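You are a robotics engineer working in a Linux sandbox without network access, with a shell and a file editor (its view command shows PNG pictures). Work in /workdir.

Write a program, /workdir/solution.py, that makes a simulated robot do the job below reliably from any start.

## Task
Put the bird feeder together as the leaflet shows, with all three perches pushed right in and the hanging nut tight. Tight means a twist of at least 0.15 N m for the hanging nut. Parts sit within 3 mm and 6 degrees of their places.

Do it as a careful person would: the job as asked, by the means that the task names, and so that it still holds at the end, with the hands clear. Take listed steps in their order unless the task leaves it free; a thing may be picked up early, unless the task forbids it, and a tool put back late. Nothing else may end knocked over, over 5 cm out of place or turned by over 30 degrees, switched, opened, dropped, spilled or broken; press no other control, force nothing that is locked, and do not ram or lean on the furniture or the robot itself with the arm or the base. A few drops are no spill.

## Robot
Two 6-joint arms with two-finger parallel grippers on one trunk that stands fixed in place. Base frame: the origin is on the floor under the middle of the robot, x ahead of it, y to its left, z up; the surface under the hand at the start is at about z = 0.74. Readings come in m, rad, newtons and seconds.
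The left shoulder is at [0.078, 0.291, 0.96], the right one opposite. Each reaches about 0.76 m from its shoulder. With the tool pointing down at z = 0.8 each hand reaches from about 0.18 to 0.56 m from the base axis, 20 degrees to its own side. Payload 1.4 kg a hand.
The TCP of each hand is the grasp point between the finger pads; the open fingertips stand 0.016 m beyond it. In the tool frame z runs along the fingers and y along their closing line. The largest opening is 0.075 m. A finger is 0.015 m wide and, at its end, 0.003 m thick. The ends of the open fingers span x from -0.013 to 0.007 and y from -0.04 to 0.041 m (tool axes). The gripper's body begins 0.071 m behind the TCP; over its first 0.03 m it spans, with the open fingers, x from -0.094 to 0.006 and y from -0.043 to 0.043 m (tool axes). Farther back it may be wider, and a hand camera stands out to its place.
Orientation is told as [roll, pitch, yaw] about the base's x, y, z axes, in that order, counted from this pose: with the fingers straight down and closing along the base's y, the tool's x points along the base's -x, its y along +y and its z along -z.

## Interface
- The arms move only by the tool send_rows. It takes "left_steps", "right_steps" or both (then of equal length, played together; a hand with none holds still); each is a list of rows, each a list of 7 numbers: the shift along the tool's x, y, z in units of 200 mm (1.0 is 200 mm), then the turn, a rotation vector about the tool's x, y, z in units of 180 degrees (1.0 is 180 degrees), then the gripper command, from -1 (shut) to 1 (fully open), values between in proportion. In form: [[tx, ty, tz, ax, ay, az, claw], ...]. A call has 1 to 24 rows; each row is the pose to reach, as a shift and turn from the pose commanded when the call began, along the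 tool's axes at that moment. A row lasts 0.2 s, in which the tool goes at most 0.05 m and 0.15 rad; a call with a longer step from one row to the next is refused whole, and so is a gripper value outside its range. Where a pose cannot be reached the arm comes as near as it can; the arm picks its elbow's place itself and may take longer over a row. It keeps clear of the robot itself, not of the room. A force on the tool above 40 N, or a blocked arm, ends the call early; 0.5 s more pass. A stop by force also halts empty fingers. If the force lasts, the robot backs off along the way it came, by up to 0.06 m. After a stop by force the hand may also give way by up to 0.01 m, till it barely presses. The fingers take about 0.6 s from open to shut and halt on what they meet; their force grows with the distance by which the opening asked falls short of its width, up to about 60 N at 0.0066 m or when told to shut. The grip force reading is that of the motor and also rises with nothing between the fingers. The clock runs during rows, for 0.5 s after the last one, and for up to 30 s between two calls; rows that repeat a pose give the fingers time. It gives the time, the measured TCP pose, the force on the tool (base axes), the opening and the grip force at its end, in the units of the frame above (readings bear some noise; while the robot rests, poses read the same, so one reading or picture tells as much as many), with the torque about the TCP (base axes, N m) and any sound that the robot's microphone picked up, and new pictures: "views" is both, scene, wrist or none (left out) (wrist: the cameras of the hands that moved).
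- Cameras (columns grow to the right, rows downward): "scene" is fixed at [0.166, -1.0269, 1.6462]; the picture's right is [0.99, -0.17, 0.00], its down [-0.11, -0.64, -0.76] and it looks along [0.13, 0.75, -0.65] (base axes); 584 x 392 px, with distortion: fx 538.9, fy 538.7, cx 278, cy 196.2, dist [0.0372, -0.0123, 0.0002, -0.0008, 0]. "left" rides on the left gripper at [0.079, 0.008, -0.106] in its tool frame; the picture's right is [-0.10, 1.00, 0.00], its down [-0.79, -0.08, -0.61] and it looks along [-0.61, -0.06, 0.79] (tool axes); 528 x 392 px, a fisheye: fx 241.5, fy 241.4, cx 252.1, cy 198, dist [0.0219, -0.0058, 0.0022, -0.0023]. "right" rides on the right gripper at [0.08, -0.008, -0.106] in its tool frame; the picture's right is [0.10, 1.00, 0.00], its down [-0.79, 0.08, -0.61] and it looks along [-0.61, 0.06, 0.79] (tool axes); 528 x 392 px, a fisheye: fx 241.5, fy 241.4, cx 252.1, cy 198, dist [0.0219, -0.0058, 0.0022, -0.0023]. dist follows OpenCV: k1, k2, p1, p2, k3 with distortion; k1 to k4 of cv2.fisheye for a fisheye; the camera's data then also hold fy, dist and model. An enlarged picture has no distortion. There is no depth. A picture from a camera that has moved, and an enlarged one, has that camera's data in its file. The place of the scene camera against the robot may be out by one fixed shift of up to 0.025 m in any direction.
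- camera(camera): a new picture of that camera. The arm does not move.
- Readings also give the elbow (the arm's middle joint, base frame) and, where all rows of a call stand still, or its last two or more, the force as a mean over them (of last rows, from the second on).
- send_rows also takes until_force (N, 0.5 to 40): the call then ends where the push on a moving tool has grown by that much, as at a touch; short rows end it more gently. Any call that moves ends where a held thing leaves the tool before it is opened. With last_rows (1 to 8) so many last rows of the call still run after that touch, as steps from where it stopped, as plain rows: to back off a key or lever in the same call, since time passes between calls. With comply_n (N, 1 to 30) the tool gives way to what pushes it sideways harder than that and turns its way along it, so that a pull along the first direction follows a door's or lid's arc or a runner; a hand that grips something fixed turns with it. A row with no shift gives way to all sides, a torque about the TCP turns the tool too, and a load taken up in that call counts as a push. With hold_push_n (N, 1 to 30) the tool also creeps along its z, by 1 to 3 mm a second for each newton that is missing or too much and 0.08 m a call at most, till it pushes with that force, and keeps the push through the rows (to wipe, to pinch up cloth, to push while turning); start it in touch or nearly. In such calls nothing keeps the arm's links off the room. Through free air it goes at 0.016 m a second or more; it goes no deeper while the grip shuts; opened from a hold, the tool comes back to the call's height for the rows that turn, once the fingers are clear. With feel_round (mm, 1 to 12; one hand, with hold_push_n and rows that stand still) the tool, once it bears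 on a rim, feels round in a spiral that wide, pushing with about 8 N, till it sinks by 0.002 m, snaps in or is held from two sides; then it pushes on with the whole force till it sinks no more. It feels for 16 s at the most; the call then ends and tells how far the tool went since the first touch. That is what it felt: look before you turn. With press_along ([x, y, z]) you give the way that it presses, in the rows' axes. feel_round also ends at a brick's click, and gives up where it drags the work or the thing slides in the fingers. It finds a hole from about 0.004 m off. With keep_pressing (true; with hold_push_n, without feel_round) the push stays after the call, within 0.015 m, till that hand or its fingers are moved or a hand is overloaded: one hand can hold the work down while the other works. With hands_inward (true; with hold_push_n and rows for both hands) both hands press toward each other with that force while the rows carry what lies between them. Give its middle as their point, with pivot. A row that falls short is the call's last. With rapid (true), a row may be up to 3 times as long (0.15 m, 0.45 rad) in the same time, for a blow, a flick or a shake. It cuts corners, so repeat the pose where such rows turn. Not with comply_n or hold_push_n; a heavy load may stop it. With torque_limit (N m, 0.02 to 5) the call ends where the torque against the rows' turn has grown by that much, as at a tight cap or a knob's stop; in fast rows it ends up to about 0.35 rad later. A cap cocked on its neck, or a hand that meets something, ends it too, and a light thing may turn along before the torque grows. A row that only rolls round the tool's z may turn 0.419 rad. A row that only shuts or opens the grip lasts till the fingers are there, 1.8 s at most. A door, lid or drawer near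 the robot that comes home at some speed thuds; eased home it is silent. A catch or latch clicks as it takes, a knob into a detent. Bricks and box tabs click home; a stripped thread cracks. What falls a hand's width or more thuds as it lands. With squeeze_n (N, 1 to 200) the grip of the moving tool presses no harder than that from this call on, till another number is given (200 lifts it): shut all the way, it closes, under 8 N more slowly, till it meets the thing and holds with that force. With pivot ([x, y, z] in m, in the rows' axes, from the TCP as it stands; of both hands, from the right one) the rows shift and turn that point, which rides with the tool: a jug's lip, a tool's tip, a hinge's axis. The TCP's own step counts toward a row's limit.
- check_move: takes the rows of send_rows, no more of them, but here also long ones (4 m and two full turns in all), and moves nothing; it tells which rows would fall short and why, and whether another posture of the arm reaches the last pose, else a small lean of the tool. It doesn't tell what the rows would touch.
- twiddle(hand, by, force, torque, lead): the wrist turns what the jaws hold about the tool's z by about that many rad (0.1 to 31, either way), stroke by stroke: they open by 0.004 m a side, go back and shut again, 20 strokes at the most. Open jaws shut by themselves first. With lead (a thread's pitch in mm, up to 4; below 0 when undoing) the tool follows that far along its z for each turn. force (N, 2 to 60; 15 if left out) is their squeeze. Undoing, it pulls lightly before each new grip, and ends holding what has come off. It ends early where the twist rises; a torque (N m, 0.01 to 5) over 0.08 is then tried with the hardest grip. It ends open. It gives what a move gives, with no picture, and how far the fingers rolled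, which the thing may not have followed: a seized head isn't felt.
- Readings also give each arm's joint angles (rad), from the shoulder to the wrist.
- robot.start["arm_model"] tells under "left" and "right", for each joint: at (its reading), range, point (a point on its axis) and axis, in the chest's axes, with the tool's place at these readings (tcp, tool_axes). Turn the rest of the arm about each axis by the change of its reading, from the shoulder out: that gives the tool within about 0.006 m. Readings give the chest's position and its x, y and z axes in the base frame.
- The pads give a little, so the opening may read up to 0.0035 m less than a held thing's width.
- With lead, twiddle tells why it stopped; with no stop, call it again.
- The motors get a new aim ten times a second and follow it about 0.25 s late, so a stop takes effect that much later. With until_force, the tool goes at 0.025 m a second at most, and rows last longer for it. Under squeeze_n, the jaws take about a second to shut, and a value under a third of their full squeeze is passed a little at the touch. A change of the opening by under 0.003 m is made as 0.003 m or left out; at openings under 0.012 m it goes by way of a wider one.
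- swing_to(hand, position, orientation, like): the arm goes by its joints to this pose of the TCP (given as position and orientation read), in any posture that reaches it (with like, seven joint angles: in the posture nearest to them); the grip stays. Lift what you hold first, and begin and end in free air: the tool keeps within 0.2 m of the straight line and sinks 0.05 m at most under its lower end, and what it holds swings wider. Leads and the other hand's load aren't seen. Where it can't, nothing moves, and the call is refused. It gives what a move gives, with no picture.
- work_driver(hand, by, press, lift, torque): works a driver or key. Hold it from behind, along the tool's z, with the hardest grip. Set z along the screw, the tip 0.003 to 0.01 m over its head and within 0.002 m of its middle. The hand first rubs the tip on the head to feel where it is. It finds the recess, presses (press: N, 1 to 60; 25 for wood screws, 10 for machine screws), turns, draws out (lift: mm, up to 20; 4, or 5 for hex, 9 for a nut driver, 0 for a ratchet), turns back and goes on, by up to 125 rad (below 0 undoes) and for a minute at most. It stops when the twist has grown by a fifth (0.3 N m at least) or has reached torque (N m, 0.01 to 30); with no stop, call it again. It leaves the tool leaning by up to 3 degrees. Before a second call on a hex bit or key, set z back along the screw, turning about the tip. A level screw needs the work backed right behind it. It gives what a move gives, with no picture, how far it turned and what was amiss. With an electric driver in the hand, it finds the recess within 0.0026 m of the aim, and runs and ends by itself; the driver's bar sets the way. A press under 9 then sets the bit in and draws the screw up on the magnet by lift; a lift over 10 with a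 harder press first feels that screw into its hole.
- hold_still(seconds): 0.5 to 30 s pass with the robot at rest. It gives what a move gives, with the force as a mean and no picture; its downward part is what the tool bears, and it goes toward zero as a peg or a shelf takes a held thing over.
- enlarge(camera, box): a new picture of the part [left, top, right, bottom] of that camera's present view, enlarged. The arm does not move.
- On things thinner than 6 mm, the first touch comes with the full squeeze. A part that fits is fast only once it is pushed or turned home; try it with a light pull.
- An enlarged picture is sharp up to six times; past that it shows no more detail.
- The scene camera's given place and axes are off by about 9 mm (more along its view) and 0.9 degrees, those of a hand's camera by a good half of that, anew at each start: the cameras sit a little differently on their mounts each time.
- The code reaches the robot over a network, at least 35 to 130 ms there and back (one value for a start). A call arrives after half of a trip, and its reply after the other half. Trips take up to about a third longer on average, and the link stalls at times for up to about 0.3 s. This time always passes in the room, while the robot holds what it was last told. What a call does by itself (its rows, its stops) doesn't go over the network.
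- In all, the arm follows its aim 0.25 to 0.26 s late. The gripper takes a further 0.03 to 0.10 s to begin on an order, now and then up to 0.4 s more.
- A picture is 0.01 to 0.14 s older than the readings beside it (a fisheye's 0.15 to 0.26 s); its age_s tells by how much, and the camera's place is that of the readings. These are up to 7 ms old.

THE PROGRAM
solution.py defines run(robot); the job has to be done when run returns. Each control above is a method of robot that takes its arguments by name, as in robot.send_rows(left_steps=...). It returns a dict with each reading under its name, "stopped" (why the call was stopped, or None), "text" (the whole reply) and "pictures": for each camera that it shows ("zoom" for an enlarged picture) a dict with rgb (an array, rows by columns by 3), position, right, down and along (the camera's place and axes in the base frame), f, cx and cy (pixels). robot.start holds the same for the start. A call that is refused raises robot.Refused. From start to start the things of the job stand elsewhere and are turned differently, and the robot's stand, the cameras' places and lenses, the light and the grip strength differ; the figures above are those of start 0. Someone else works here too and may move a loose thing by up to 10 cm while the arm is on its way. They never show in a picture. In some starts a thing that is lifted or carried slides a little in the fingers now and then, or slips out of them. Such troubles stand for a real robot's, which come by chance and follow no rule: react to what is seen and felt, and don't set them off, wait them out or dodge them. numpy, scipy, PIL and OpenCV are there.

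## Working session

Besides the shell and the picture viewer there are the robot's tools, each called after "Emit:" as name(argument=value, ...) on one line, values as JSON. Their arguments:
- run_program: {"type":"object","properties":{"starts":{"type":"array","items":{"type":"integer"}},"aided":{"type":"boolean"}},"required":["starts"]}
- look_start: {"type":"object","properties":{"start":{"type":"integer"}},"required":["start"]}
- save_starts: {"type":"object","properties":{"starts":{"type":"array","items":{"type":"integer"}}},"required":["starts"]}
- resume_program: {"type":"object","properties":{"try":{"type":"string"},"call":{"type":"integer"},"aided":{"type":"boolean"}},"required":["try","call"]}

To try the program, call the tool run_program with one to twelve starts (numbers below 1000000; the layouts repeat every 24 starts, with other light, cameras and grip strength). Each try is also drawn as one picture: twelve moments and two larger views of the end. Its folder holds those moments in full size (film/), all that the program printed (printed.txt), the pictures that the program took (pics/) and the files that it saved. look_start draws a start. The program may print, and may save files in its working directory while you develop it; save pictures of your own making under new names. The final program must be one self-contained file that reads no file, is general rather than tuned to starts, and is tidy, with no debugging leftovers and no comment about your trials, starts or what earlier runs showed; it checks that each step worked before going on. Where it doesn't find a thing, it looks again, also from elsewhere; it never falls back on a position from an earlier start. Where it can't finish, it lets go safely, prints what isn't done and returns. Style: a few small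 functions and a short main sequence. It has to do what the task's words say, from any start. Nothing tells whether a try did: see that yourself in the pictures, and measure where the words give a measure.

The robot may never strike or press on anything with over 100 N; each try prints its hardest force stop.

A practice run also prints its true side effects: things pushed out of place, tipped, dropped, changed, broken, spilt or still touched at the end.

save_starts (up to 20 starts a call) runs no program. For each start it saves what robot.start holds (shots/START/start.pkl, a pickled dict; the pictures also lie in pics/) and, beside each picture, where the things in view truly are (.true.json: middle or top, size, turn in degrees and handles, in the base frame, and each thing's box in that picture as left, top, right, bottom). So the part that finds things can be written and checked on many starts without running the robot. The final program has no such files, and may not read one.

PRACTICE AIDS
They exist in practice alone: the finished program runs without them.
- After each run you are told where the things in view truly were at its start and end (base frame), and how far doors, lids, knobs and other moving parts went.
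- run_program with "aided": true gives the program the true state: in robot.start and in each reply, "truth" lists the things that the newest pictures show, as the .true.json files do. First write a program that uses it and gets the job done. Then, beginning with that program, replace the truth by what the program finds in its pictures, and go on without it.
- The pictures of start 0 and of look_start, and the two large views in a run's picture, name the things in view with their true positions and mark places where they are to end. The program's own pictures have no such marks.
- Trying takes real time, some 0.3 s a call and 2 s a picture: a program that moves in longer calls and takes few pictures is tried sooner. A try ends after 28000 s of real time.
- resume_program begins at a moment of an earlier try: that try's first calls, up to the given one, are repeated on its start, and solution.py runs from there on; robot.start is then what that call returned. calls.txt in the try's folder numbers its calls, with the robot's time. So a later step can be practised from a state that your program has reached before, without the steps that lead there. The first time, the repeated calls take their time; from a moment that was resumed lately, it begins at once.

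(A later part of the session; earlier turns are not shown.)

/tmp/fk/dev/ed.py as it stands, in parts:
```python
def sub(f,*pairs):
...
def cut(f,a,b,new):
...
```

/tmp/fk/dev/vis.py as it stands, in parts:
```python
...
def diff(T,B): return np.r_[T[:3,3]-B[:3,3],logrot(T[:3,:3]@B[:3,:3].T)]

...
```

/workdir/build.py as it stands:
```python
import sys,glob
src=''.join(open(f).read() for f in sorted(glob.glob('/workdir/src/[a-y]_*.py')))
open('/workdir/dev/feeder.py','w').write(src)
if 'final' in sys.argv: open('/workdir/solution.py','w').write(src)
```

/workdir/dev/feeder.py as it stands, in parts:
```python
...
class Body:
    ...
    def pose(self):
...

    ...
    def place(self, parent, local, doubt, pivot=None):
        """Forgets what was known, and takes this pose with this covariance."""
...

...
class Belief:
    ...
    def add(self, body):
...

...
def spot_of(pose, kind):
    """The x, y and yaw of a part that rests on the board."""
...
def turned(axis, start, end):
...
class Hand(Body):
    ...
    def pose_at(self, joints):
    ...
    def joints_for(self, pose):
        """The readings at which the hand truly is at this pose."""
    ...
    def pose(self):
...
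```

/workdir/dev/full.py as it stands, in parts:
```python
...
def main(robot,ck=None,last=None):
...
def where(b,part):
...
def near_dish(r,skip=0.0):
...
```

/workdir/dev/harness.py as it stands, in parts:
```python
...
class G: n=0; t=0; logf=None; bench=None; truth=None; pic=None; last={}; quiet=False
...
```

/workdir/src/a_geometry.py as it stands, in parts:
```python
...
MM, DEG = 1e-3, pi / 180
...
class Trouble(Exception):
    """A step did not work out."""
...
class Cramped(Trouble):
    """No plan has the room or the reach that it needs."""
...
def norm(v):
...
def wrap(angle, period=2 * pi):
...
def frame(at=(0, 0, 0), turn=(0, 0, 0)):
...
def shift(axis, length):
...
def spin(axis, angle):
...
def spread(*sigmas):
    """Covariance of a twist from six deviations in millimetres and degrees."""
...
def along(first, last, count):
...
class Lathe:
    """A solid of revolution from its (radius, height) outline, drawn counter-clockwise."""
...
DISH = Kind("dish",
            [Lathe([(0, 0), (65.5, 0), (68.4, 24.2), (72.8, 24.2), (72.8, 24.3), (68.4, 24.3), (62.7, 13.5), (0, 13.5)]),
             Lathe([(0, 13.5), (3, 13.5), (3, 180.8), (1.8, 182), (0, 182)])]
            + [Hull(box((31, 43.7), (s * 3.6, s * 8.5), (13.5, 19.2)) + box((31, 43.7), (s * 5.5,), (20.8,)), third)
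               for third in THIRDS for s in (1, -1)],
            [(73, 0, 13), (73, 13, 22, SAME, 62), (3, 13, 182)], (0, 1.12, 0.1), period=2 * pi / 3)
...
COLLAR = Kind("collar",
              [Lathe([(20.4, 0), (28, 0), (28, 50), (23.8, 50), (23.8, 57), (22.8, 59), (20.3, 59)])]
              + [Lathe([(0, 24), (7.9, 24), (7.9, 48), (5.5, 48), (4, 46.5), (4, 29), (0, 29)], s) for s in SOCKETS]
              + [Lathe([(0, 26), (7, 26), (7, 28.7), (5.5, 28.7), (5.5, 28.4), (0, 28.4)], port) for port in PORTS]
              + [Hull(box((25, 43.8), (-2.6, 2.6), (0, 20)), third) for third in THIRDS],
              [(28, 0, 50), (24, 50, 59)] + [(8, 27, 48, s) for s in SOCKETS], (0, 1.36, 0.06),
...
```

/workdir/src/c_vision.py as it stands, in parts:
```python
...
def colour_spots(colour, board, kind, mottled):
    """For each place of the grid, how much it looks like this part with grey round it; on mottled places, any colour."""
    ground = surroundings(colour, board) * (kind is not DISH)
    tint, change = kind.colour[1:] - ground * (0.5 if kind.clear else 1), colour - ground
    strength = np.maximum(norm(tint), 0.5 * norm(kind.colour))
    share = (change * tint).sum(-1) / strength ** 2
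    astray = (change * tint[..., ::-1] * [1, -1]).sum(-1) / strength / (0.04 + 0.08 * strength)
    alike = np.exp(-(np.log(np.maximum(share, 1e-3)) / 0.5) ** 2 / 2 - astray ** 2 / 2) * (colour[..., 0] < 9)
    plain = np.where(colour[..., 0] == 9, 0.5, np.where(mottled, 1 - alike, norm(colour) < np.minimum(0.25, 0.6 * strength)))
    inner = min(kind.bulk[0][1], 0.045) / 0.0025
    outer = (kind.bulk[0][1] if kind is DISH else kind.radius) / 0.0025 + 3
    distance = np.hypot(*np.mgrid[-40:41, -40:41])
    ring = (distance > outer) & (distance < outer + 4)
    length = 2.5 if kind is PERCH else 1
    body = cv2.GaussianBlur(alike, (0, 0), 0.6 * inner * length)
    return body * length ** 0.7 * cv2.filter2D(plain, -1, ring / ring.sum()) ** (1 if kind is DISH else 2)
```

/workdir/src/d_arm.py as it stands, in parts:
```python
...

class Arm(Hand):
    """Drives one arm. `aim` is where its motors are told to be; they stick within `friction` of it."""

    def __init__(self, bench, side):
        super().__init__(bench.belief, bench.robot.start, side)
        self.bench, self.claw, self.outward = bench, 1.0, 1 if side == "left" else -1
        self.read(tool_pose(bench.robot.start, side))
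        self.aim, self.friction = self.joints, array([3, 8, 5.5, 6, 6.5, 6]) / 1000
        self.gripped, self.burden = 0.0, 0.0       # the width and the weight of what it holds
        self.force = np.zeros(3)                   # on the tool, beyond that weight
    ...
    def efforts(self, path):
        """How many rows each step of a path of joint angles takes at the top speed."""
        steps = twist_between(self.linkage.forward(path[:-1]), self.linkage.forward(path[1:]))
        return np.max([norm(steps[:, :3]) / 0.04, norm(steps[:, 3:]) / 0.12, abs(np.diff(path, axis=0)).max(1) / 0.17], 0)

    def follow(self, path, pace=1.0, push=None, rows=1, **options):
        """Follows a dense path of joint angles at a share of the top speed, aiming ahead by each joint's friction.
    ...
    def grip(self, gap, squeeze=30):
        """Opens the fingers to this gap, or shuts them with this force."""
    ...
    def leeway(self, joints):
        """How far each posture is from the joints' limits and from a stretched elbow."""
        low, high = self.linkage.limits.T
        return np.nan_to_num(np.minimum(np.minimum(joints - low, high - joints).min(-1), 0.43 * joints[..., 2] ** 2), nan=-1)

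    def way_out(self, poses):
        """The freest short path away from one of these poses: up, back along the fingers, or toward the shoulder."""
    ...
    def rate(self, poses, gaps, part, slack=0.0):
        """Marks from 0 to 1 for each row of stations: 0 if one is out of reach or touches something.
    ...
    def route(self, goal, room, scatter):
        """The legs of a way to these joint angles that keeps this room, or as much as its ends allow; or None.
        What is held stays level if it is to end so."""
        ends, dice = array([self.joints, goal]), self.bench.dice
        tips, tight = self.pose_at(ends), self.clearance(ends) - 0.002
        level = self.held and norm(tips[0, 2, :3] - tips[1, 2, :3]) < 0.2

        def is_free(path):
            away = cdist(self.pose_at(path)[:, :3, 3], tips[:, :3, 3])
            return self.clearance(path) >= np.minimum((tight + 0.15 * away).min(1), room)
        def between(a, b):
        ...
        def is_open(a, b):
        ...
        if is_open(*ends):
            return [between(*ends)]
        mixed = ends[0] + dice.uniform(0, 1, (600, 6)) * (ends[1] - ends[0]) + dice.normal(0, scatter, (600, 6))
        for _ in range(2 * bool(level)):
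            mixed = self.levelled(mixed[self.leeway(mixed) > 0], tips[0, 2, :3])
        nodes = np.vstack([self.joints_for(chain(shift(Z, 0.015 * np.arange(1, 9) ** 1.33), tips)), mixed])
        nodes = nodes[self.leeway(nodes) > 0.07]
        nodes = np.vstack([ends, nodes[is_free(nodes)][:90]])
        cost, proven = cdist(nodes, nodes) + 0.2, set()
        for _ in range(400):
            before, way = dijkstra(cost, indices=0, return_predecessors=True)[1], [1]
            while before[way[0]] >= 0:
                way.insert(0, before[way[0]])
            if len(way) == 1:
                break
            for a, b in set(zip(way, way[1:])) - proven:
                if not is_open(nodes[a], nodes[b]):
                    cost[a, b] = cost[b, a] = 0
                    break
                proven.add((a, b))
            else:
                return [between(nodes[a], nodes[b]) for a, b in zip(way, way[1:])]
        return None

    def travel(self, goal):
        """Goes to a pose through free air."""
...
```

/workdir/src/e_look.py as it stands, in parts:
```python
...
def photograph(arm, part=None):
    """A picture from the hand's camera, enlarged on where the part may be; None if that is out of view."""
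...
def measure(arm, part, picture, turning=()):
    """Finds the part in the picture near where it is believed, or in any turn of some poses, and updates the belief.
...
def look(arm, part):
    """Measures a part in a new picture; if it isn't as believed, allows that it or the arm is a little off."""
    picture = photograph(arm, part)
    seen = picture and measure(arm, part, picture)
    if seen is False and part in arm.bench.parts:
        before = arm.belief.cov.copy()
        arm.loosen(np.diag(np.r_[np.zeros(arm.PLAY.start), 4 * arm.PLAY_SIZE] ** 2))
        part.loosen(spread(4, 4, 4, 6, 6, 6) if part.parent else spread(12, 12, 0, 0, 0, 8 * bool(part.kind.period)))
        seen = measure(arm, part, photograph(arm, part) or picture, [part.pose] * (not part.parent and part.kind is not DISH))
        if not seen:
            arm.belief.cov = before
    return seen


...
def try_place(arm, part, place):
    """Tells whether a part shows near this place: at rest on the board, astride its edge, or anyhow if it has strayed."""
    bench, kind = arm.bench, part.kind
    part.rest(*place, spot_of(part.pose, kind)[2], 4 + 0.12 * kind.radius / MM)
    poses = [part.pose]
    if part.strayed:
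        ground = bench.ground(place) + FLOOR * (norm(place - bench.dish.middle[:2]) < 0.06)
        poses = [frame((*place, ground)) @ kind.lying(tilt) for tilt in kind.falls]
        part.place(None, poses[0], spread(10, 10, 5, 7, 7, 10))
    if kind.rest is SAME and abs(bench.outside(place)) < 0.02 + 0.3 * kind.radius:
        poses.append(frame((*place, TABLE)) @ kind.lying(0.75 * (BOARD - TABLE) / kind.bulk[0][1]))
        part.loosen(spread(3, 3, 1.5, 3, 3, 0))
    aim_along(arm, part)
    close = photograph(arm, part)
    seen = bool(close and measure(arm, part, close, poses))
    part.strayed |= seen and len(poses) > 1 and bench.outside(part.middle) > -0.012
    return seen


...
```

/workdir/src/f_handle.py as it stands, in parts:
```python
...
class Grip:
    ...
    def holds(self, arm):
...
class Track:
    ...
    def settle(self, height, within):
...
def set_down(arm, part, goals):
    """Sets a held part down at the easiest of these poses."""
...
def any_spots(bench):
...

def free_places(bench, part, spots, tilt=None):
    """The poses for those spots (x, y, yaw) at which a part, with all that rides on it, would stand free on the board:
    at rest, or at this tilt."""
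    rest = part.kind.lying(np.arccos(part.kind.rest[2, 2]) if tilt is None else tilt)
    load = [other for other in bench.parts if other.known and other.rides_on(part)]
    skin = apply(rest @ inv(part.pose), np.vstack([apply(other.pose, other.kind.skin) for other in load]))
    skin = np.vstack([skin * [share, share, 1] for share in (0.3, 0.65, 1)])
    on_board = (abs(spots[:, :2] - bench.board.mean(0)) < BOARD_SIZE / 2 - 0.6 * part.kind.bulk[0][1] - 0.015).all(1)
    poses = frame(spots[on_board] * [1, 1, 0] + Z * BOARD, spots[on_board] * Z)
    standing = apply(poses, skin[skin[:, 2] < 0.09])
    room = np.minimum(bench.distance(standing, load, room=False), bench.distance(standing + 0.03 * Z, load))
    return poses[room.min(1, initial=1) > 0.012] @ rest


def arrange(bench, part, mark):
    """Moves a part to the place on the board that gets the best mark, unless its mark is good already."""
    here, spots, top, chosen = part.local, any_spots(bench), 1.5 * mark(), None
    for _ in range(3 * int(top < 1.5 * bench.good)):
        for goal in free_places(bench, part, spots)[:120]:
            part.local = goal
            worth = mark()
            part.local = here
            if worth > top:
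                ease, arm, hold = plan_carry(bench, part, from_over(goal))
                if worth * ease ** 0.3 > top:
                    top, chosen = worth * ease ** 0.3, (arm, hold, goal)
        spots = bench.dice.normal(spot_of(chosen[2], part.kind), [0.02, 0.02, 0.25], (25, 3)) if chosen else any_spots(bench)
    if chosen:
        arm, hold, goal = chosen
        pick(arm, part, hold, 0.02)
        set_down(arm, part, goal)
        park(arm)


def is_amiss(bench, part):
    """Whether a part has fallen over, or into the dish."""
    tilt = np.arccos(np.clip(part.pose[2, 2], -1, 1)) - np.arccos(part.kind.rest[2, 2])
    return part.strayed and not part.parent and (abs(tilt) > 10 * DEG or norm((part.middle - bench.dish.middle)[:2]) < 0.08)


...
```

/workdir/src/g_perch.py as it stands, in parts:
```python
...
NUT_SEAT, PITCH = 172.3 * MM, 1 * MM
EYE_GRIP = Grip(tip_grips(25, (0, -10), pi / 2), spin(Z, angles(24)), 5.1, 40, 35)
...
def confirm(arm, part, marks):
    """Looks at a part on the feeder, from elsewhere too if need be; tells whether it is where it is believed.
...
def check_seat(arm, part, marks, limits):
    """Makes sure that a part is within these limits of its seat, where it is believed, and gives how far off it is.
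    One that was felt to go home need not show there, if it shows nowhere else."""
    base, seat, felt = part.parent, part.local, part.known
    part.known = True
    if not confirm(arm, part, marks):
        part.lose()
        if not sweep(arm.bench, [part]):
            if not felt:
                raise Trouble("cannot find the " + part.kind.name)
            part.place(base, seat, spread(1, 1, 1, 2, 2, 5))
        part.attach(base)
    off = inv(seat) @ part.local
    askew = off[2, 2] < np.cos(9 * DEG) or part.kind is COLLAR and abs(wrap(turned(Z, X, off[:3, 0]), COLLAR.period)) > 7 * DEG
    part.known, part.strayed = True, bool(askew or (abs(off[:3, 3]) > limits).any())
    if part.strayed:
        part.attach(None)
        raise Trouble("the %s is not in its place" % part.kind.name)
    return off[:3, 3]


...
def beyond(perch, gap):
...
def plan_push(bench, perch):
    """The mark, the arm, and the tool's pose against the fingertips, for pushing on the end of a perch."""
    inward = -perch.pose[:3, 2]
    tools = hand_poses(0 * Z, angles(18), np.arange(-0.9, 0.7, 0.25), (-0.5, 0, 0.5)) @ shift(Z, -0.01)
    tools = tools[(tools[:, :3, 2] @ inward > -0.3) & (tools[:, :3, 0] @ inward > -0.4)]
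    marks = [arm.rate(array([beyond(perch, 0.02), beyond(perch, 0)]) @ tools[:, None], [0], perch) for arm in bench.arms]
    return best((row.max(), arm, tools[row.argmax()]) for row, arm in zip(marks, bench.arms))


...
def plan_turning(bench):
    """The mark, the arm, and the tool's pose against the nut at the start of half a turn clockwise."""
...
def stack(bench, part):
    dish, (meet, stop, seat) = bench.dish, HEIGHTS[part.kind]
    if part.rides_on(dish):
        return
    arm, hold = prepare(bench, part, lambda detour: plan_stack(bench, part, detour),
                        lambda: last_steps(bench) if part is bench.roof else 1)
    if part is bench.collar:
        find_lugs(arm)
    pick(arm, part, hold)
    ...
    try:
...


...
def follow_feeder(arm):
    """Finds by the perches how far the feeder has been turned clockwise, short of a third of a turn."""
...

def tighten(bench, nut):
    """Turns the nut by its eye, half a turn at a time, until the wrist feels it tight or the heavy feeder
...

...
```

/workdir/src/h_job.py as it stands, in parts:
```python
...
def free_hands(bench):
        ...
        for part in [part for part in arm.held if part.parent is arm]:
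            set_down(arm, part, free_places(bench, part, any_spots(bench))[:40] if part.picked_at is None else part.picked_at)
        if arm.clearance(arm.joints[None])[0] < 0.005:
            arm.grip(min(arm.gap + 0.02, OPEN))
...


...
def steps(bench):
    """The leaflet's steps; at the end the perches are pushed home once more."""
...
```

```bash
cd /workdir; cp -r src /tmp/src_0530; python3 - <<'E'
import sys; sys.path.insert(0,'dev')
from ed import *
sub('a_geometry.py','''            [Lathe([(0, 0), (65.5, 0), (68.4, 24.2), (72.8, 24.2), (72.8, 24.3), (68.4, 24.3), (62.7, 13.5), (0, 13.5)]),
''','''            [Lathe([(0, 0), (65.5, 0), (68.4, 24.2), (72.8, 24.2), (72.8, 24.3), (68.4, 24.3), (62.7, 13.5),
                    (0, 13.5)]),
''')
sub('c_vision.py','''"""For each place of the grid, how much it looks like this part with grey round it; on mottled places, any colour."""''',
'''"""For each place of the grid, how much it looks like this part with grey round it, or if mottled any colour."""''',
'''    plain = np.where(colour[..., 0] == 9, 0.5, np.where(mottled, 1 - alike, norm(colour) < np.minimum(0.25, 0.6 * strength)))
''','''    grey = norm(colour) < np.minimum(0.25, 0.6 * strength)
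    plain = np.where(colour[..., 0] == 9, 0.5, np.where(mottled, 1 - alike, grey))
''')
sub('d_arm.py','''        return np.max([norm(steps[:, :3]) / 0.04, norm(steps[:, 3:]) / 0.12, abs(np.diff(path, axis=0)).max(1) / 0.17], 0)
''','''        turns = abs(np.diff(path, axis=0)).max(1)
        return np.max([norm(steps[:, :3]) / 0.04, norm(steps[:, 3:]) / 0.12, turns / 0.17], 0)
''','''        return np.nan_to_num(np.minimum(np.minimum(joints - low, high - joints).min(-1), 0.43 * joints[..., 2] ** 2), nan=-1)
''','''        to_limits = np.minimum(joints - low, high - joints).min(-1)
        return np.nan_to_num(np.minimum(to_limits, 0.43 * joints[..., 2] ** 2), nan=-1)
''','''        cost, proven = cdist(nodes, nodes) + 0.2, set()
        for _ in range(400):
            before, way = dijkstra(cost, indices=0, return_predecessors=True)[1], [1]
            while before[way[0]] >= 0:
                way.insert(0, before[way[0]])
            if len(way) == 1:
                break
            for a, b in set(zip(way, way[1:])) - proven:
                if not is_open(nodes[a], nodes[b]):
                    cost[a, b] = cost[b, a] = 0
                    break
                proven.add((a, b))
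            else:
                return [between(nodes[a], nodes[b]) for a, b in zip(way, way[1:])]
        return None
''','''        return [between(*leg) for leg in shortest_way(nodes, is_open)]
''','''or as much as its ends allow; or None.''','''or as much as its ends allow.''',
'''class Arm(Hand):
''','''def shortest_way(nodes, is_open):
    """The open legs that lead from the first node to the second, if any; legs are tried only as they are needed."""
    cost, proven = cdist(nodes, nodes) + 0.2, set()
    for _ in range(400):
        before, way = dijkstra(cost, indices=0, return_predecessors=True)[1], [1]
        while before[way[0]] >= 0:
            way.insert(0, before[way[0]])
        for a, b in set(zip(way, way[1:])) - proven:
            if not is_open(nodes[a], nodes[b]):
                cost[a, b] = cost[b, a] = 0
                break
            proven.add((a, b))
        else:
            return list(zip(nodes[way], nodes[way[1:]]))
    return []


class Arm(Hand):
''')
sub('e_look.py','''        seen = measure(arm, part, photograph(arm, part) or picture, [part.pose] * (not part.parent and part.kind is not DISH))
''','''        turning = [] if part.parent or part.kind is DISH else [part.pose]
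        seen = measure(arm, part, photograph(arm, part) or picture, turning)
''','''"""Tells whether a part shows near this place: at rest on the board, astride its edge, or anyhow if it has strayed."""''',
'''"""Tells whether a part shows near this place: at rest on the board, astride its edge, or anyhow if it strayed."""''')
sub('f_handle.py','''        spots = bench.dice.normal(spot_of(chosen[2], part.kind), [0.02, 0.02, 0.25], (25, 3)) if chosen else any_spots(bench)
''','''        spots = spots_near(bench, spot_of(chosen[2], part.kind)) if chosen else any_spots(bench)
''','''def free_places(''','''def spots_near(bench, spot):
    return bench.dice.normal(spot, [0.02, 0.02, 0.25], (25, 3))


def free_places(''','''    return part.strayed and not part.parent and (abs(tilt) > 10 * DEG or norm((part.middle - bench.dish.middle)[:2]) < 0.08)
''','''    in_dish = norm((part.middle - bench.dish.middle)[:2]) < 0.08
    return part.strayed and not part.parent and (abs(tilt) > 10 * DEG or in_dish)
''')
sub('g_perch.py','''    askew = off[2, 2] < np.cos(9 * DEG) or part.kind is COLLAR and abs(wrap(turned(Z, X, off[:3, 0]), COLLAR.period)) > 7 * DEG
''','''    twisted = part.kind is COLLAR and abs(wrap(turned(Z, X, off[:3, 0]), COLLAR.period)) > 7 * DEG
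    askew = twisted or off[2, 2] < np.cos(9 * DEG)
''','''    marks = [arm.rate(array([beyond(perch, 0.02), beyond(perch, 0)]) @ tools[:, None], [0], perch) for arm in bench.arms]
''','''    ways = array([beyond(perch, 0.02), beyond(perch, 0)]) @ tools[:, None]
    marks = [arm.rate(ways, [0], perch) for arm in bench.arms]
''','dish, (meet, stop, seat) = bench.dish','dish, (_, stop, seat) = bench.dish')
cut('g_perch.py','def tighten(bench, nut):',None,'''class Strokes:
    """Half turns of the nut by its eye. The hand's turn counts clockwise from its first pose against the nut."""

    def __init__(self, bench):
        self.dish, self.roof, self.nut = bench.dish, bench.roof, bench.nut
        mark, self.arm, self.first = plan_turning(bench)
        if mark == 0:
            raise Cramped("cannot reach the nut's eye")

    def tool(self, turn):
        return self.dish.pose @ shift(Z, self.nut.local[2, 3]) @ spin(Z, -turn) @ self.first

    def reached(self, pose):
        return turned(Z, pose[:3, 1], self.tool(pi / 2)[:3, 1]) + pi / 2

    def swing(self, turn, **options):
        poses = self.tool(np.linspace(self.reached(self.arm.pose), turn, 40))
        return self.arm.follow(self.arm.joints_for(poses), **options)

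    def begin(self):
        """Brings the open fingers round the eye."""
        arm = self.arm
        arm.grip(EYE_GRIP.gap)
        arm.travel(arm.pose_at(arm.way_out(self.tool(np.linspace(0, pi, 7)))[-1]))
        if not [look(arm, part) for part in (self.nut, self.roof)][-1]:
            raise Trouble("cannot see the feeder")
        arm.follow(arm.way_out([self.tool(self.reached(arm.pose))])[::-1], 0.3)

    def stroke(self, longest, push):
        """Turns the nut, pressing it down; tells whether the wrist felt it tight or the heavy feeder turned along."""
        arm, nut = self.arm, self.nut
        start = (turned(Z, nut.local[:3, 0], self.first[:3, 1]) + 0.3) % pi - 0.3
        self.swing(start)
        look(arm, self.roof)
        arm.settle(self.tool(start), 1.2 * MM)
        arm.grip(0, EYE_GRIP.squeeze)
        if not EYE_GRIP.holds(arm):
            raise Trouble("missed the nut's eye")
        stopped = self.swing(min(pi, start + longest), push=-push * Z, torque_limit=0.3)
        end = self.reached(arm.pose)
        arm.grip(EYE_GRIP.gap)
        dragged = follow_feeder(arm)
        self.first = spin(Z, dragged) @ self.first
        height = max(nut.local[2, 3] - PITCH * (end - start) / 2 / pi, NUT_SEAT)
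        nut.place(self.dish, frame(Z * height, Z * (turned(Z, X, self.first[:3, 1]) - end)),
                  spread(0.2, 0.2, 1, 0.2, 0.2, 5))
        return stopped or dragged > 20 * DEG

    def finish(self):
        way = self.arm.way_out(self.tool(np.linspace(0, pi, 7)))
        self.swing(self.reached(self.arm.pose_at(way[0])))
        self.arm.follow(way, 0.3)


def tighten(bench, nut):
    """Turns the nut until it seems tight, and bears that out with a short stroke that presses down harder."""
    strokes = Strokes(bench)
    strokes.begin()
    tight = any(strokes.stroke(2 * pi, 4) and strokes.stroke(0.7, 10) for _ in range(18))
    strokes.finish()
    confirm(strokes.arm, nut, [bench.roof])
    if not tight or nut.local[2, 3] > NUT_SEAT + 2.5 * MM:
        raise Trouble("the nut does not get tight")
''')
sub('h_job.py','''            set_down(arm, part, free_places(bench, part, any_spots(bench))[:40] if part.picked_at is None else part.picked_at)
''','''            goals = free_places(bench, part, any_spots(bench))[:40] if part.picked_at is None else part.picked_at
            set_down(arm, part, goals)
''')
E
python3 build.py; python3 dev/lint.py; tail -8 dev/full.py | cut -c1-200; (timeout 550 python3 dev/fake.py 47 &  timeout 550 python3 dev/fake.py 33; wait) | cut -c1-260
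```

```text
once ['run']
unused scan {'score'}
big measure 32
unused edges {'eye'}
big route 28
undefined set()
2097 lines
def chaos(seed,steps=range(8)):
    def arm_it():
        d=np.random.default_rng(seed*100+G.step); G.drop=near_dish(d.uniform(.02,.13),d.choice([0,0,d.uniform(0,.06)])) if G.step in steps else None
    G.chaos=arm_it
_ff=F.follow_feeder
def ff(arm):
    t=time.time(); r=_ff(arm); log('   dragged %.1f  %.1fs'%(r/DEG,time.time()-t)); return r
F.follow_feeder=ff
9 con:L0.37 col:L0.59 per:R0.25 per:L0.22 [dish>0.33,0.07] per:R0.20 tub:L1.00 roo:R0.71 nut:R0.35 turn:0.58 | 307 calls 27s
23 [dish>0.41,-0.01] con:L0.35 col:L0.34 per:R0.45 per:R0.25 [dish>0.52,-0.16] per:R0.46 tub:R1.00 [dish>0.38,0.07] roo:R0.71 nut:R0.35 turn:0.62 | 342 calls 52s
```

```bash
cd /workdir; cat >> dev/full.py <<'E'
def chaos2(seed):
    steps=((0,1,2,7),(3,5,6,7),(0,1,4,6))[seed%3]
    def arm_it():
        d=np.random.default_rng(seed*100+G.step); G.drop=near_dish(d.uniform(.015,.10),d.choice([0,0,d.uniform(0,.06),d.uniform(0,.12)])) if G.step in steps else None
    G.chaos=arm_it
E
cat > solution.py <<'E'
import sys,os,re; sys.path.insert(0,'/workdir/dev')
import full
def run(robot):
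    full.chaos2(int(robot.start['left_position'][0]*1e4+robot.start['right_position'][1]*1e4+robot.start['pictures']['left']['rgb'].sum())%1000); full.main(robot)
E
```

```text
(no output)
```

Emit:
run_program(starts=[99,101,103,104,107,108,109,112,113,115,116,119], aided=true)

```text
start 99: the program ran to its end; ended at 335 s after 248 calls; force stops 0; side effects: none; picture: runs/083_start99/film.png
truly, at the start (base frame, m): feeder dish middle [0.39, -0.004, 0.84], turned 7.0 degrees; seed cone middle [0.362, 0.273, 0.762], turned -144.0 degrees; port collar middle [0.452, 0.471, 0.778], turned -168.0 degrees; perch middle [0.41, -0.11, 0.763], turned -91.0 degrees; perch middle [0.409, -0.17, 0.763], turned -91.0 degrees; perch middle [0.408, -0.23, 0.763], turned -91.0 degrees; seed tube middle [0.508, 0.332, 0.791], turned -131.0 degrees; feeder roof middle [0.574, -0.097, 0.765], turned 131.0 degrees; hanging nut middle [0.582, -0.3, 0.758], turned 124.0 degrees; bird feeder parts board middle [0.481, 0.059, 0.751], turned -91.0 degrees; coffee bean beaker middle [0.49, -0.7, 0.92], turned 90.0 degrees; sponge middle [0.635, -0.605, 0.896]
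truly, at the end (base frame, m): feeder dish middle [0.39, -0.004, 0.84], turned 7.0 degrees; seed cone middle [0.354, -0.28, 0.762], turned -103.0 degrees; port collar middle [0.452, 0.471, 0.778], turned -168.0 degrees; perch middle [0.442, -0.112, 0.76], turned -98.0 degrees; perch middle [0.409, -0.17, 0.763], turned -91.0 degrees; perch middle [0.408, -0.23, 0.763], turned -91.0 degrees; seed tube middle [0.508, 0.332, 0.791], turned -131.0 degrees; feeder roof middle [0.574, -0.097, 0.765], turned 131.0 degrees; hanging nut middle [0.582, -0.299, 0.758], turned 124.0 degrees; bird feeder parts board middle [0.481, 0.059, 0.751], turned -91.0 degrees; coffee bean beaker middle [0.49, -0.7, 0.92], turned 90.0 degrees; sponge middle [0.635, -0.605, 0.896]
123 trouble: the cone slipped out
174 trouble: cannot pick up the fallen perch
183 trouble: cannot pick up the fallen perch
192 trouble: cannot pick up the fallen perch
201 trouble: cannot pick up the fallen perch
210 trouble: cannot pick up the fallen perch
219 trouble: cannot pick up the fallen perch
228 trouble: cannot pick up the fallen perch
237 trouble: cannot pick up the fallen perch
246 trouble: cannot pick up the fallen perch
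247 not done: cone

start 101: the program ran to its end; ended at 1274 s after 826 calls; force stops 0; side effects: none; picture: runs/083_start101/film.png
truly, at the start (base frame, m): feeder dish middle [0.429, 0.022, 0.84], turned -77.0 degrees; seed cone middle [0.539, 0.238, 0.762], turned 87.0 degrees; port collar middle [0.327, 0.385, 0.778], turned -99.0 degrees; perch middle [0.318, -0.155, 0.763], turned -90.0 degrees; perch middle [0.318, -0.215, 0.763], turned -90.0 degrees; perch middle [0.317, -0.275, 0.763], turned -90.0 degrees; seed tube middle [0.266, 0.276, 0.791], turned 69.0 degrees; feeder roof middle [0.439, -0.198, 0.765], turned 99.0 degrees; hanging nut middle [0.402, -0.324, 0.758], turned -17.0 degrees; bird feeder parts board middle [0.388, 0.014, 0.751], turned -90.0 degrees; bird feeder leaflet middle [0.722, 0.041, 0.873], turned -96.0 degrees
truly, at the end (base frame, m): feeder dish middle [0.371, 0.221, 0.84], turned -67.0 degrees; port collar middle [0.379, 0.215, 0.792], turned 54.0 degrees; perch middle [0.38, 0.288, 0.785], turned -8.0 degrees; perch middle [0.31, 0.194, 0.785], turned -66.0 degrees; perch middle [0.624, 0.341, 0.746], turned 60.0 degrees; seed tube middle [0.266, 0.276, 0.791], turned 69.0 degrees; feeder roof middle [0.439, -0.198, 0.765], turned 99.0 degrees; hanging nut middle [0.402, -0.324, 0.758], turned -17.0 degrees; bird feeder parts board middle [0.388, 0.014, 0.751], turned -90.0 degrees; sponge middle [0.535, -0.655, 0.896]; coffee bean beaker middle [0.39, -0.75, 0.92], turned 90.0 degrees
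272 trouble: the perch is not in its place
393 trouble: the perch slipped out
443 trouble: cannot find the perch
489 trouble: cannot find the perch
542 trouble: cannot find the perch
592 trouble: cannot find the perch
638 trouble: cannot find the perch
683 trouble: cannot find the perch
729 trouble: cannot find the perch
775 trouble: cannot find the perch
823 trouble: cannot find the perch
824 not done: perch

start 103: the program ran to its end; ended at 922 s after 593 calls; force stops 0; side effects: none; picture: runs/083_start103/film.png
truly, at the start (base frame, m): feeder dish middle [0.468, -0.047, 0.84], turned 101.0 degrees; seed cone middle [0.43, 0.07, 0.762], turned -3.0 degrees; port collar middle [0.388, 0.165, 0.778], turned -107.0 degrees; perch middle [0.47, -0.25, 0.763], turned -90.0 degrees; perch middle [0.471, -0.31, 0.763], turned -90.0 degrees; perch middle [0.471, -0.37, 0.763], turned -90.0 degrees; seed tube middle [0.562, 0.142, 0.791], turned 158.0 degrees; feeder roof middle [0.634, -0.025, 0.765], turned -82.0 degrees; hanging nut middle [0.575, -0.397, 0.758], turned -134.0 degrees
truly, at the end (base frame, m): feeder dish middle [0.432, -0.144, 0.84], turned -40.0 degrees; port collar middle [0.44, -0.145, 0.792], turned 81.0 degrees; perch middle [0.499, -0.154, 0.785], turned 85.0 degrees; perch middle [0.39, -0.196, 0.785], turned -38.0 degrees; perch middle [0.408, -0.08, 0.785], turned -160.0 degrees; seed tube middle [0.432, -0.144, 0.855], turned 169.0 degrees; feeder roof middle [0.562, -0.278, 0.765], turned 153.0 degrees; hanging nut middle [0.575, -0.397, 0.758], turned -134.0 degrees; bird feeder parts board middle [0.538, -0.08, 0.751], turned -90.0 degrees
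404 trouble: the tube slipped out
539 trouble: the roof slipped out
552 trouble: cannot pick up the fallen roof
569 trouble: cannot pick up the fallen roof
573 trouble: cannot pick up the fallen roof
576 trouble: cannot pick up the fallen roof
579 trouble: cannot pick up the fallen roof
582 trouble: cannot pick up the fallen roof
585 trouble: cannot pick up the fallen roof
588 trouble: cannot pick up the fallen roof
591 trouble: cannot pick up the fallen roof
592 not done: roof

start 104: the program ran to its end; ended at 1039 s after 489 calls; force stops 0; side effects: none; picture: runs/083_start104/film.png
truly, at the start (base frame, m): feeder dish middle [0.407, -0.002, 0.84], turned -90.0 degrees; seed cone middle [0.361, 0.169, 0.762], turned 133.0 degrees; port collar middle [0.289, 0.284, 0.778], turned 103.0 degrees; perch middle [0.319, -0.173, 0.763], turned -90.0 degrees; perch middle [0.32, -0.233, 0.763], turned -90.0 degrees; perch middle [0.32, -0.293, 0.763], turned -90.0 degrees; seed tube middle [0.474, 0.31, 0.791], turned 110.0 degrees; feeder roof middle [0.245, 0.015, 0.765], turned -120.0 degrees; hanging nut middle [0.525, -0.381, 0.758], turned 7.0 degrees; bird feeder parts board middle [0.387, -0.002, 0.751], turned -90.0 degrees; bird feeder leaflet middle [0.709, 0.048, 0.873], turned -95.0 degrees
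truly, at the end (base frame, m): feeder dish middle [0.407, -0.002, 0.84], turned -90.0 degrees; port collar middle [0.411, 0.005, 0.792], turned 150.0 degrees; perch middle [0.59, -0.085, 0.746], turned 167.0 degrees; perch middle [0.32, -0.233, 0.763], turned -90.0 degrees; perch middle [0.32, -0.293, 0.763], turned -90.0 degrees; seed tube middle [0.474, 0.31, 0.791], turned 110.0 degrees; feeder roof middle [0.245, 0.015, 0.765], turned -120.0 degrees; hanging nut middle [0.524, -0.381, 0.758], turned 7.0 degrees; sponge middle [0.535, -0.655, 0.896]; bird feeder parts board middle [0.387, -0.002, 0.751], turned -90.0 degrees; coffee bean beaker middle [0.39, -0.75, 0.92], turned 90.0 degrees
96 trouble: the cone slipped out
206 trouble: there is no room or reach for the cone
298 trouble: the collar slipped out
405 trouble: the perch slipped out
422 trouble: there is no room or reach for the perch
430 trouble: there is no room or reach for the perch
437 trouble: there is no room or reach for the perch
444 trouble: there is no room or reach for the perch
451 trouble: there is no room or reach for the perch
458 trouble: there is no room or reach for the perch
465 trouble: there is no room or reach for the perch
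479 trouble: the right arm cannot reach
487 trouble: there is no room or reach for the perch
488 not done: perch

start 107: the program ran to its end; ended at 343 s after 245 calls; force stops 0; side effects: none; picture: runs/083_start107/film.png
truly, at the start (base frame, m): feeder dish middle [0.409, 0.097, 0.84], turned -91.0 degrees; seed cone middle [0.21, 0.181, 0.759], turned 5.0 degrees; port collar middle [0.51, 0.279, 0.778], turned -123.0 degrees; perch middle [0.317, -0.071, 0.763], turned -91.0 degrees; perch middle [0.316, -0.131, 0.763], turned -91.0 degrees; perch middle [0.314, -0.191, 0.763], turned -91.0 degrees; seed tube middle [0.344, 0.455, 0.791], turned 146.0 degrees; feeder roof middle [0.249, 0.023, 0.765], turned -107.0 degrees; hanging nut middle [0.462, -0.238, 0.758], turned 164.0 degrees; bird feeder parts board middle [0.389, 0.098, 0.751], turned -91.0 degrees
truly, at the end (base frame, m): feeder dish middle [0.409, 0.097, 0.84], turned -91.0 degrees; seed cone middle [0.434, 0.149, 0.785], turned 135.0 degrees; port collar middle [0.467, 0.24, 0.778], turned -127.0 degrees; perch middle [0.317, -0.071, 0.763], turned -91.0 degrees; perch middle [0.316, -0.131, 0.763], turned -91.0 degrees; perch middle [0.314, -0.191, 0.763], turned -91.0 degrees; seed tube middle [0.344, 0.455, 0.791], turned 146.0 degrees; feeder roof middle [0.249, 0.023, 0.765], turned -107.0 degrees; hanging nut middle [0.462, -0.238, 0.758], turned 164.0 degrees; sponge middle [0.535, -0.555, 0.896]; coffee bean beaker middle [0.39, -0.65, 0.92], turned 90.0 degrees; bird feeder parts board middle [0.389, 0.098, 0.751], turned -91.0 degrees
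121 trouble: the cone slipped out
169 trouble: cannot pick up the fallen cone
180 trouble: cannot pick up the fallen cone
189 trouble: cannot pick up the fallen cone
198 trouble: cannot pick up the fallen cone
207 trouble: cannot pick up the fallen cone
216 trouble: cannot pick up the fallen cone
225 trouble: cannot pick up the fallen cone
234 trouble: cannot pick up the fallen cone
243 trouble: cannot pick up the fallen cone
244 not done: cone

start 108: the program ran to its end; ended at 1171 s after 753 calls; force stops 0; side effects: none; picture: runs/083_start108/film.png
truly, at the start (base frame, m): feeder dish middle [0.385, 0.001, 0.84], turned 12.0 degrees; seed cone middle [0.211, -0.152, 0.76], turned -88.0 degrees; port collar middle [0.47, 0.154, 0.778], turned 164.0 degrees; perch middle [0.321, -0.215, 0.763], turned -90.0 degrees; perch middle [0.321, -0.275, 0.763], turned -90.0 degrees; perch middle [0.321, -0.335, 0.763], turned -90.0 degrees; seed tube middle [0.225, 0.007, 0.791], turned 72.0 degrees; feeder roof middle [0.493, -0.262, 0.765], turned 153.0 degrees; hanging nut middle [0.529, -0.416, 0.758], turned 57.0 degrees; bird feeder parts board middle [0.39, -0.045, 0.751], turned -90.0 degrees; bird feeder leaflet middle [0.718, -0.055, 0.873], turned -101.0 degrees
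truly, at the end (base frame, m): feeder dish middle [0.386, 0.002, 0.84], turned 10.0 degrees; port collar middle [0.392, 0.008, 0.792], turned 130.0 degrees; perch middle [0.661, 0.186, 0.746], turned 170.0 degrees; perch middle [0.321, -0.275, 0.763], turned -90.0 degrees; perch middle [0.397, -0.063, 0.785], turned 7.0 degrees; seed tube middle [0.225, 0.007, 0.791], turned 72.0 degrees; feeder roof middle [0.493, -0.262, 0.765], turned 153.0 degrees; hanging nut middle [0.53, -0.415, 0.758], turned 57.0 degrees; bird feeder parts board middle [0.39, -0.045, 0.751], turned -90.0 degrees; sponge middle [0.535, -0.705, 0.896]
325 trouble: the perch slipped out
372 trouble: cannot find the perch
418 trouble: cannot find the perch
468 trouble: cannot find the perch
513 trouble: cannot find the perch
558 trouble: cannot find the perch
602 trouble: cannot find the perch
652 trouble: cannot find the perch
703 trouble: cannot find the perch
750 trouble: cannot find the perch
751 not done: perch

start 109: the program ran to its end; ended at 1784 s after 1048 calls; force stops 0; side effects: none; picture: runs/083_start109/film.png
truly, at the start (base frame, m): feeder dish middle [0.483, -0.054, 0.84], turned 81.0 degrees; seed cone middle [0.358, 0.017, 0.762], turned 94.0 degrees; port collar middle [0.509, 0.14, 0.778], turned 49.0 degrees; perch middle [0.422, -0.223, 0.763], turned -90.0 degrees; perch middle [0.422, -0.283, 0.763], turned -90.0 degrees; perch middle [0.422, -0.343, 0.763], turned -90.0 degrees; seed tube middle [0.519, 0.337, 0.791], turned 134.0 degrees; feeder roof middle [0.654, -0.381, 0.765], turned 87.0 degrees; hanging nut middle [0.509, -0.455, 0.758], turned 135.0 degrees; bird feeder parts board middle [0.489, -0.052, 0.751], turned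 -90.0 degrees
truly, at the end (base frame, m): feeder dish middle [0.367, 0.054, 0.84], turned -100.0 degrees; port collar middle [0.372, 0.06, 0.792], turned 140.0 degrees; perch middle [0.3, 0.066, 0.785], turned -99.0 degrees; perch middle [0.409, 0.105, 0.785], turned 142.0 degrees; perch middle [0.388, -0.01, 0.785], turned 16.0 degrees; seed tube middle [0.366, 0.054, 0.855], turned 123.0 degrees; feeder roof middle [0.366, 0.054, 0.905], turned -165.0 degrees; hanging nut middle [0.367, 0.054, 0.943], turned 73.0 degrees; bird feeder parts board middle [0.489, -0.052, 0.751], turned -90.0 degrees
117 trouble: the cone slipped out
287 trouble: the collar slipped out
577 trouble: the perch is not in its place
583 trouble: cannot pick up the fallen perch

start 112: the program ran to its end; ended at 2069 s after 582 calls; force stops 0; side effects: none; picture: runs/083_start112/film.png
truly, at the start (base frame, m): feeder dish middle [0.252, 0.068, 0.84], turned -42.0 degrees; seed cone middle [0.244, 0.321, 0.762], turned 158.0 degrees; port collar middle [0.449, 0.221, 0.778], turned 99.0 degrees; perch middle [0.263, -0.094, 0.763], turned -90.0 degrees; perch middle [0.263, -0.154, 0.763], turned -90.0 degrees; perch middle [0.262, -0.214, 0.763], turned -90.0 degrees; seed tube middle [0.381, 0.42, 0.791], turned -155.0 degrees; feeder roof middle [0.447, -0.11, 0.765], turned 99.0 degrees; hanging nut middle [0.294, -0.253, 0.758], turned -88.0 degrees; bird feeder parts board middle [0.333, 0.076, 0.751], turned -90.0 degrees; bird feeder leaflet middle [0.645, 0.135, 0.873], turned -96.0 degrees
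truly, at the end (base frame, m): feeder dish middle [0.252, 0.068, 0.84], turned -42.0 degrees; seed cone middle [0.251, 0.067, 0.776], turned 136.0 degrees; port collar middle [0.268, 0.103, 0.792], turned 175.0 degrees; perch middle [0.263, -0.094, 0.763], turned -90.0 degrees; perch middle [0.263, -0.154, 0.763], turned -90.0 degrees; perch middle [0.262, -0.214, 0.763], turned -90.0 degrees; seed tube middle [0.381, 0.42, 0.791], turned -155.0 degrees; feeder roof middle [0.447, -0.11, 0.765], turned 99.0 degrees; hanging nut middle [0.294, -0.252, 0.758], turned -88.0 degrees; sponge middle [0.485, -0.605, 0.896]; bird feeder parts board middle [0.333, 0.076, 0.751], turned -90.0 degrees; coffee bean beaker middle [0.34, -0.7, 0.92], turned 90.0 degrees; bird feeder leaflet middle [0.645, 0.135, 0.873], turned -96.0 degrees
99 trouble: the cone slipped out
202 trouble: the collar slipped out
245 trouble: cannot find the collar
286 trouble: cannot find the collar
328 trouble: cannot find the collar
370 trouble: cannot find the collar
412 trouble: cannot find the collar
454 trouble: cannot find the collar
496 trouble: cannot find the collar
538 trouble: cannot find the collar
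580 trouble: cannot find the collar
581 not done: collar

start 113: the program ran to its end; ended at 3053 s after 1385 calls; force stops 0; side effects: bf nut was dropped, not set down; bf collar was dropped, not set down; bf roof was dropped, not set down; picture: runs/083_start113/film.png
truly, at the start (base frame, m): feeder dish middle [0.35, -0.005, 0.84], turned -22.0 degrees; seed cone middle [0.235, 0.237, 0.762], turned -47.0 degrees; port collar middle [0.376, 0.193, 0.778], turned -1.0 degrees; perch middle [0.271, -0.165, 0.763], turned -90.0 degrees; perch middle [0.271, -0.225, 0.763], turned -90.0 degrees; perch middle [0.271, -0.285, 0.763], turned -90.0 degrees; seed tube middle [0.312, 0.357, 0.791], turned 167.0 degrees; feeder roof middle [0.443, -0.196, 0.765], turned -132.0 degrees; hanging nut middle [0.373, -0.318, 0.758], turned 144.0 degrees; bird feeder parts board middle [0.34, 0.005, 0.751], turned -90.0 degrees; bird feeder leaflet middle [0.653, 0.018, 0.873], turned -87.0 degrees
truly, at the end (base frame, m): feeder dish middle [0.34, 0.222, 0.84], turned -150.0 degrees; port collar middle [0.348, 0.223, 0.792], turned 90.0 degrees; perch middle [0.307, 0.282, 0.785], turned -155.0 degrees; perch middle [0.407, 0.223, 0.785], turned 94.0 degrees; perch middle [0.305, 0.165, 0.785], turned 154.0 degrees; seed tube middle [0.34, 0.223, 0.855], turned 25.0 degrees; feeder roof middle [0.34, 0.223, 0.905], turned -57.0 degrees; hanging nut middle [0.276, 0.163, 0.763], turned -156.0 degrees; sponge middle [0.485, -0.655, 0.896]; bird feeder parts board middle [0.34, 0.005, 0.751], turned -90.0 degrees; coffee bean beaker middle [0.34, -0.75, 0.92], turned 90.0 degrees
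103 trouble: the cone slipped out
122 trouble: cannot pick up the fallen cone
143 trouble: missed the cone
254 trouble: the collar slipped out
496 trouble: the perch slipped out
533 trouble: the perch is not as it was
676 trouble: the roof slipped out
841 trouble: the nut is not in its place
918 trouble: cannot find the nut
1007 trouble: cannot find the nut
1024 trouble: there is no room or reach for the nut
1043 trouble: cannot pick up the fallen nut
1124 trouble: cannot find the nut
1139 trouble: there is no room or reach for the nut
1220 trouble: cannot find the nut
1303 trouble: there is no room or reach for the nut
1383 trouble: cannot find the nut
1384 not done: nut

start 115: the program ran to its end; ended at 663 s after 470 calls; force stops 0; side effects: none; picture: runs/083_start115/film.png
truly, at the start (base frame, m): feeder dish middle [0.476, 0.033, 0.84], turned -80.0 degrees; seed cone middle [0.312, -0.048, 0.762], turned 103.0 degrees; port collar middle [0.355, 0.303, 0.778], turned -82.0 degrees; perch middle [0.371, -0.165, 0.763], turned -90.0 degrees; perch middle [0.371, -0.225, 0.763], turned -90.0 degrees; perch middle [0.371, -0.285, 0.763], turned -90.0 degrees; seed tube middle [0.335, 0.069, 0.791], turned -120.0 degrees; feeder roof middle [0.613, -0.301, 0.765], turned 150.0 degrees; hanging nut middle [0.445, -0.358, 0.758], turned -26.0 degrees; bird feeder parts board middle [0.44, 0.005, 0.751], turned -90.0 degrees
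truly, at the end (base frame, m): feeder dish middle [0.474, 0.034, 0.84], turned -81.0 degrees; seed cone middle [0.475, 0.034, 0.776], turned -93.0 degrees; port collar middle [0.466, 0.033, 0.792], turned -81.0 degrees; perch middle [0.498, 0.098, 0.785], turned 161.0 degrees; perch middle [0.408, 0.025, 0.785], turned -81.0 degrees; perch middle [0.517, -0.017, 0.785], turned 39.0 degrees; seed tube middle [0.574, 0.244, 0.777], turned 30.0 degrees; feeder roof middle [0.613, -0.301, 0.765], turned 150.0 degrees; hanging nut middle [0.445, -0.358, 0.758], turned -26.0 degrees; bird feeder parts board middle [0.44, 0.005, 0.751], turned -90.0 degrees; sponge middle [0.585, -0.655, 0.896]
118 trouble: the cone is not as it was
288 trouble: the perch slipped out
423 trouble: the tube slipped out
435 trouble: cannot pick up the fallen tube
440 trouble: cannot pick up the fallen tube
444 trouble: cannot pick up the fallen tube
448 trouble: cannot pick up the fallen tube
452 trouble: cannot pick up the fallen tube
456 trouble: cannot pick up the fallen tube
460 trouble: cannot pick up the fallen tube
464 trouble: cannot pick up the fallen tube
468 trouble: cannot pick up the fallen tube
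469 not done: tube

start 116: the program ran to its end; ended at 1763 s after 1013 calls; force stops 0; side effects: none; picture: runs/083_start116/film.png
truly, at the start (base frame, m): feeder dish middle [0.263, 0.059, 0.84], turned -37.0 degrees; seed cone middle [0.444, 0.092, 0.762], turned -32.0 degrees; port collar middle [0.366, 0.42, 0.778], turned 50.0 degrees; perch middle [0.271, -0.115, 0.763], turned -90.0 degrees; perch middle [0.271, -0.175, 0.763], turned -90.0 degrees; perch middle [0.271, -0.235, 0.763], turned -90.0 degrees; seed tube middle [0.26, 0.306, 0.791], turned 95.0 degrees; feeder roof middle [0.399, -0.138, 0.765], turned 47.0 degrees; hanging nut middle [0.366, -0.338, 0.758], turned -61.0 degrees; bird feeder parts board middle [0.34, 0.055, 0.751], turned -90.0 degrees; bird feeder leaflet middle [0.672, 0.054, 0.873], turned -95.0 degrees
truly, at the end (base frame, m): feeder dish middle [0.374, 0.226, 0.84], turned 27.0 degrees; port collar middle [0.366, 0.227, 0.792], turned -93.0 degrees; perch middle [0.405, 0.167, 0.785], turned 31.0 degrees; perch middle [0.412, 0.282, 0.785], turned 142.0 degrees; perch middle [0.307, 0.23, 0.785], turned -91.0 degrees; seed tube middle [0.374, 0.226, 0.855], turned -110.0 degrees; feeder roof middle [0.374, 0.226, 0.905], turned 43.0 degrees; hanging nut middle [0.374, 0.226, 0.943], turned 21.0 degrees; sponge middle [0.485, -0.605, 0.896]; bird feeder parts board middle [0.34, 0.055, 0.751], turned -90.0 degrees; coffee bean beaker middle [0.34, -0.7, 0.92], turned 90.0 degrees
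105 trouble: the cone slipped out
213 trouble: the collar slipped out
614 trouble: the roof slipped out
721 trouble: the nut slipped out
892 trouble: the left arm was stopped: stopped in row 1 (left hand): the held thing left the tool; the commanded pose is now the measured one

start 119: the program ran to its end; ended at 2605 s after 776 calls; force stops 0; side effects: none; picture: runs/083_start119/film.png
truly, at the start (base frame, m): feeder dish middle [0.499, -0.073, 0.84], turned 88.0 degrees; seed cone middle [0.388, 0.226, 0.762], turned 97.0 degrees; port collar middle [0.531, 0.145, 0.778], turned -156.0 degrees; perch middle [0.421, -0.215, 0.763], turned -90.0 degrees; perch middle [0.421, -0.275, 0.763], turned -90.0 degrees; perch middle [0.421, -0.335, 0.763], turned -90.0 degrees; seed tube middle [0.356, 0.112, 0.791], turned 63.0 degrees; feeder roof middle [0.59, -0.286, 0.765], turned 31.0 degrees; hanging nut middle [0.592, -0.423, 0.758], turned -65.0 degrees; bird feeder parts board middle [0.49, -0.045, 0.751], turned -90.0 degrees
truly, at the end (base frame, m): feeder dish middle [0.414, 0.232, 0.84], turned -166.0 degrees; seed cone middle [0.414, 0.232, 0.776], turned 4.0 degrees; port collar middle [0.35, 0.309, 0.798], turned -80.0 degrees; perch middle [0.421, -0.215, 0.763], turned -90.0 degrees; perch middle [0.421, -0.275, 0.763], turned -90.0 degrees; perch middle [0.421, -0.335, 0.763], turned -90.0 degrees; seed tube middle [0.356, 0.112, 0.791], turned 63.0 degrees; feeder roof middle [0.59, -0.286, 0.765], turned 31.0 degrees; hanging nut middle [0.593, -0.423, 0.758], turned -65.0 degrees; bird feeder parts board middle [0.49, -0.045, 0.751], turned -90.0 degrees
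136 trouble: the cone slipped out
304 trouble: the collar slipped out
351 trouble: cannot find the collar
406 trouble: cannot find the collar
461 trouble: cannot find the collar
516 trouble: cannot find the collar
567 trouble: cannot find the collar
618 trouble: cannot find the collar
673 trouble: cannot find the collar
728 trouble: cannot find the collar
774 trouble: cannot find the collar
775 not done: collar
```

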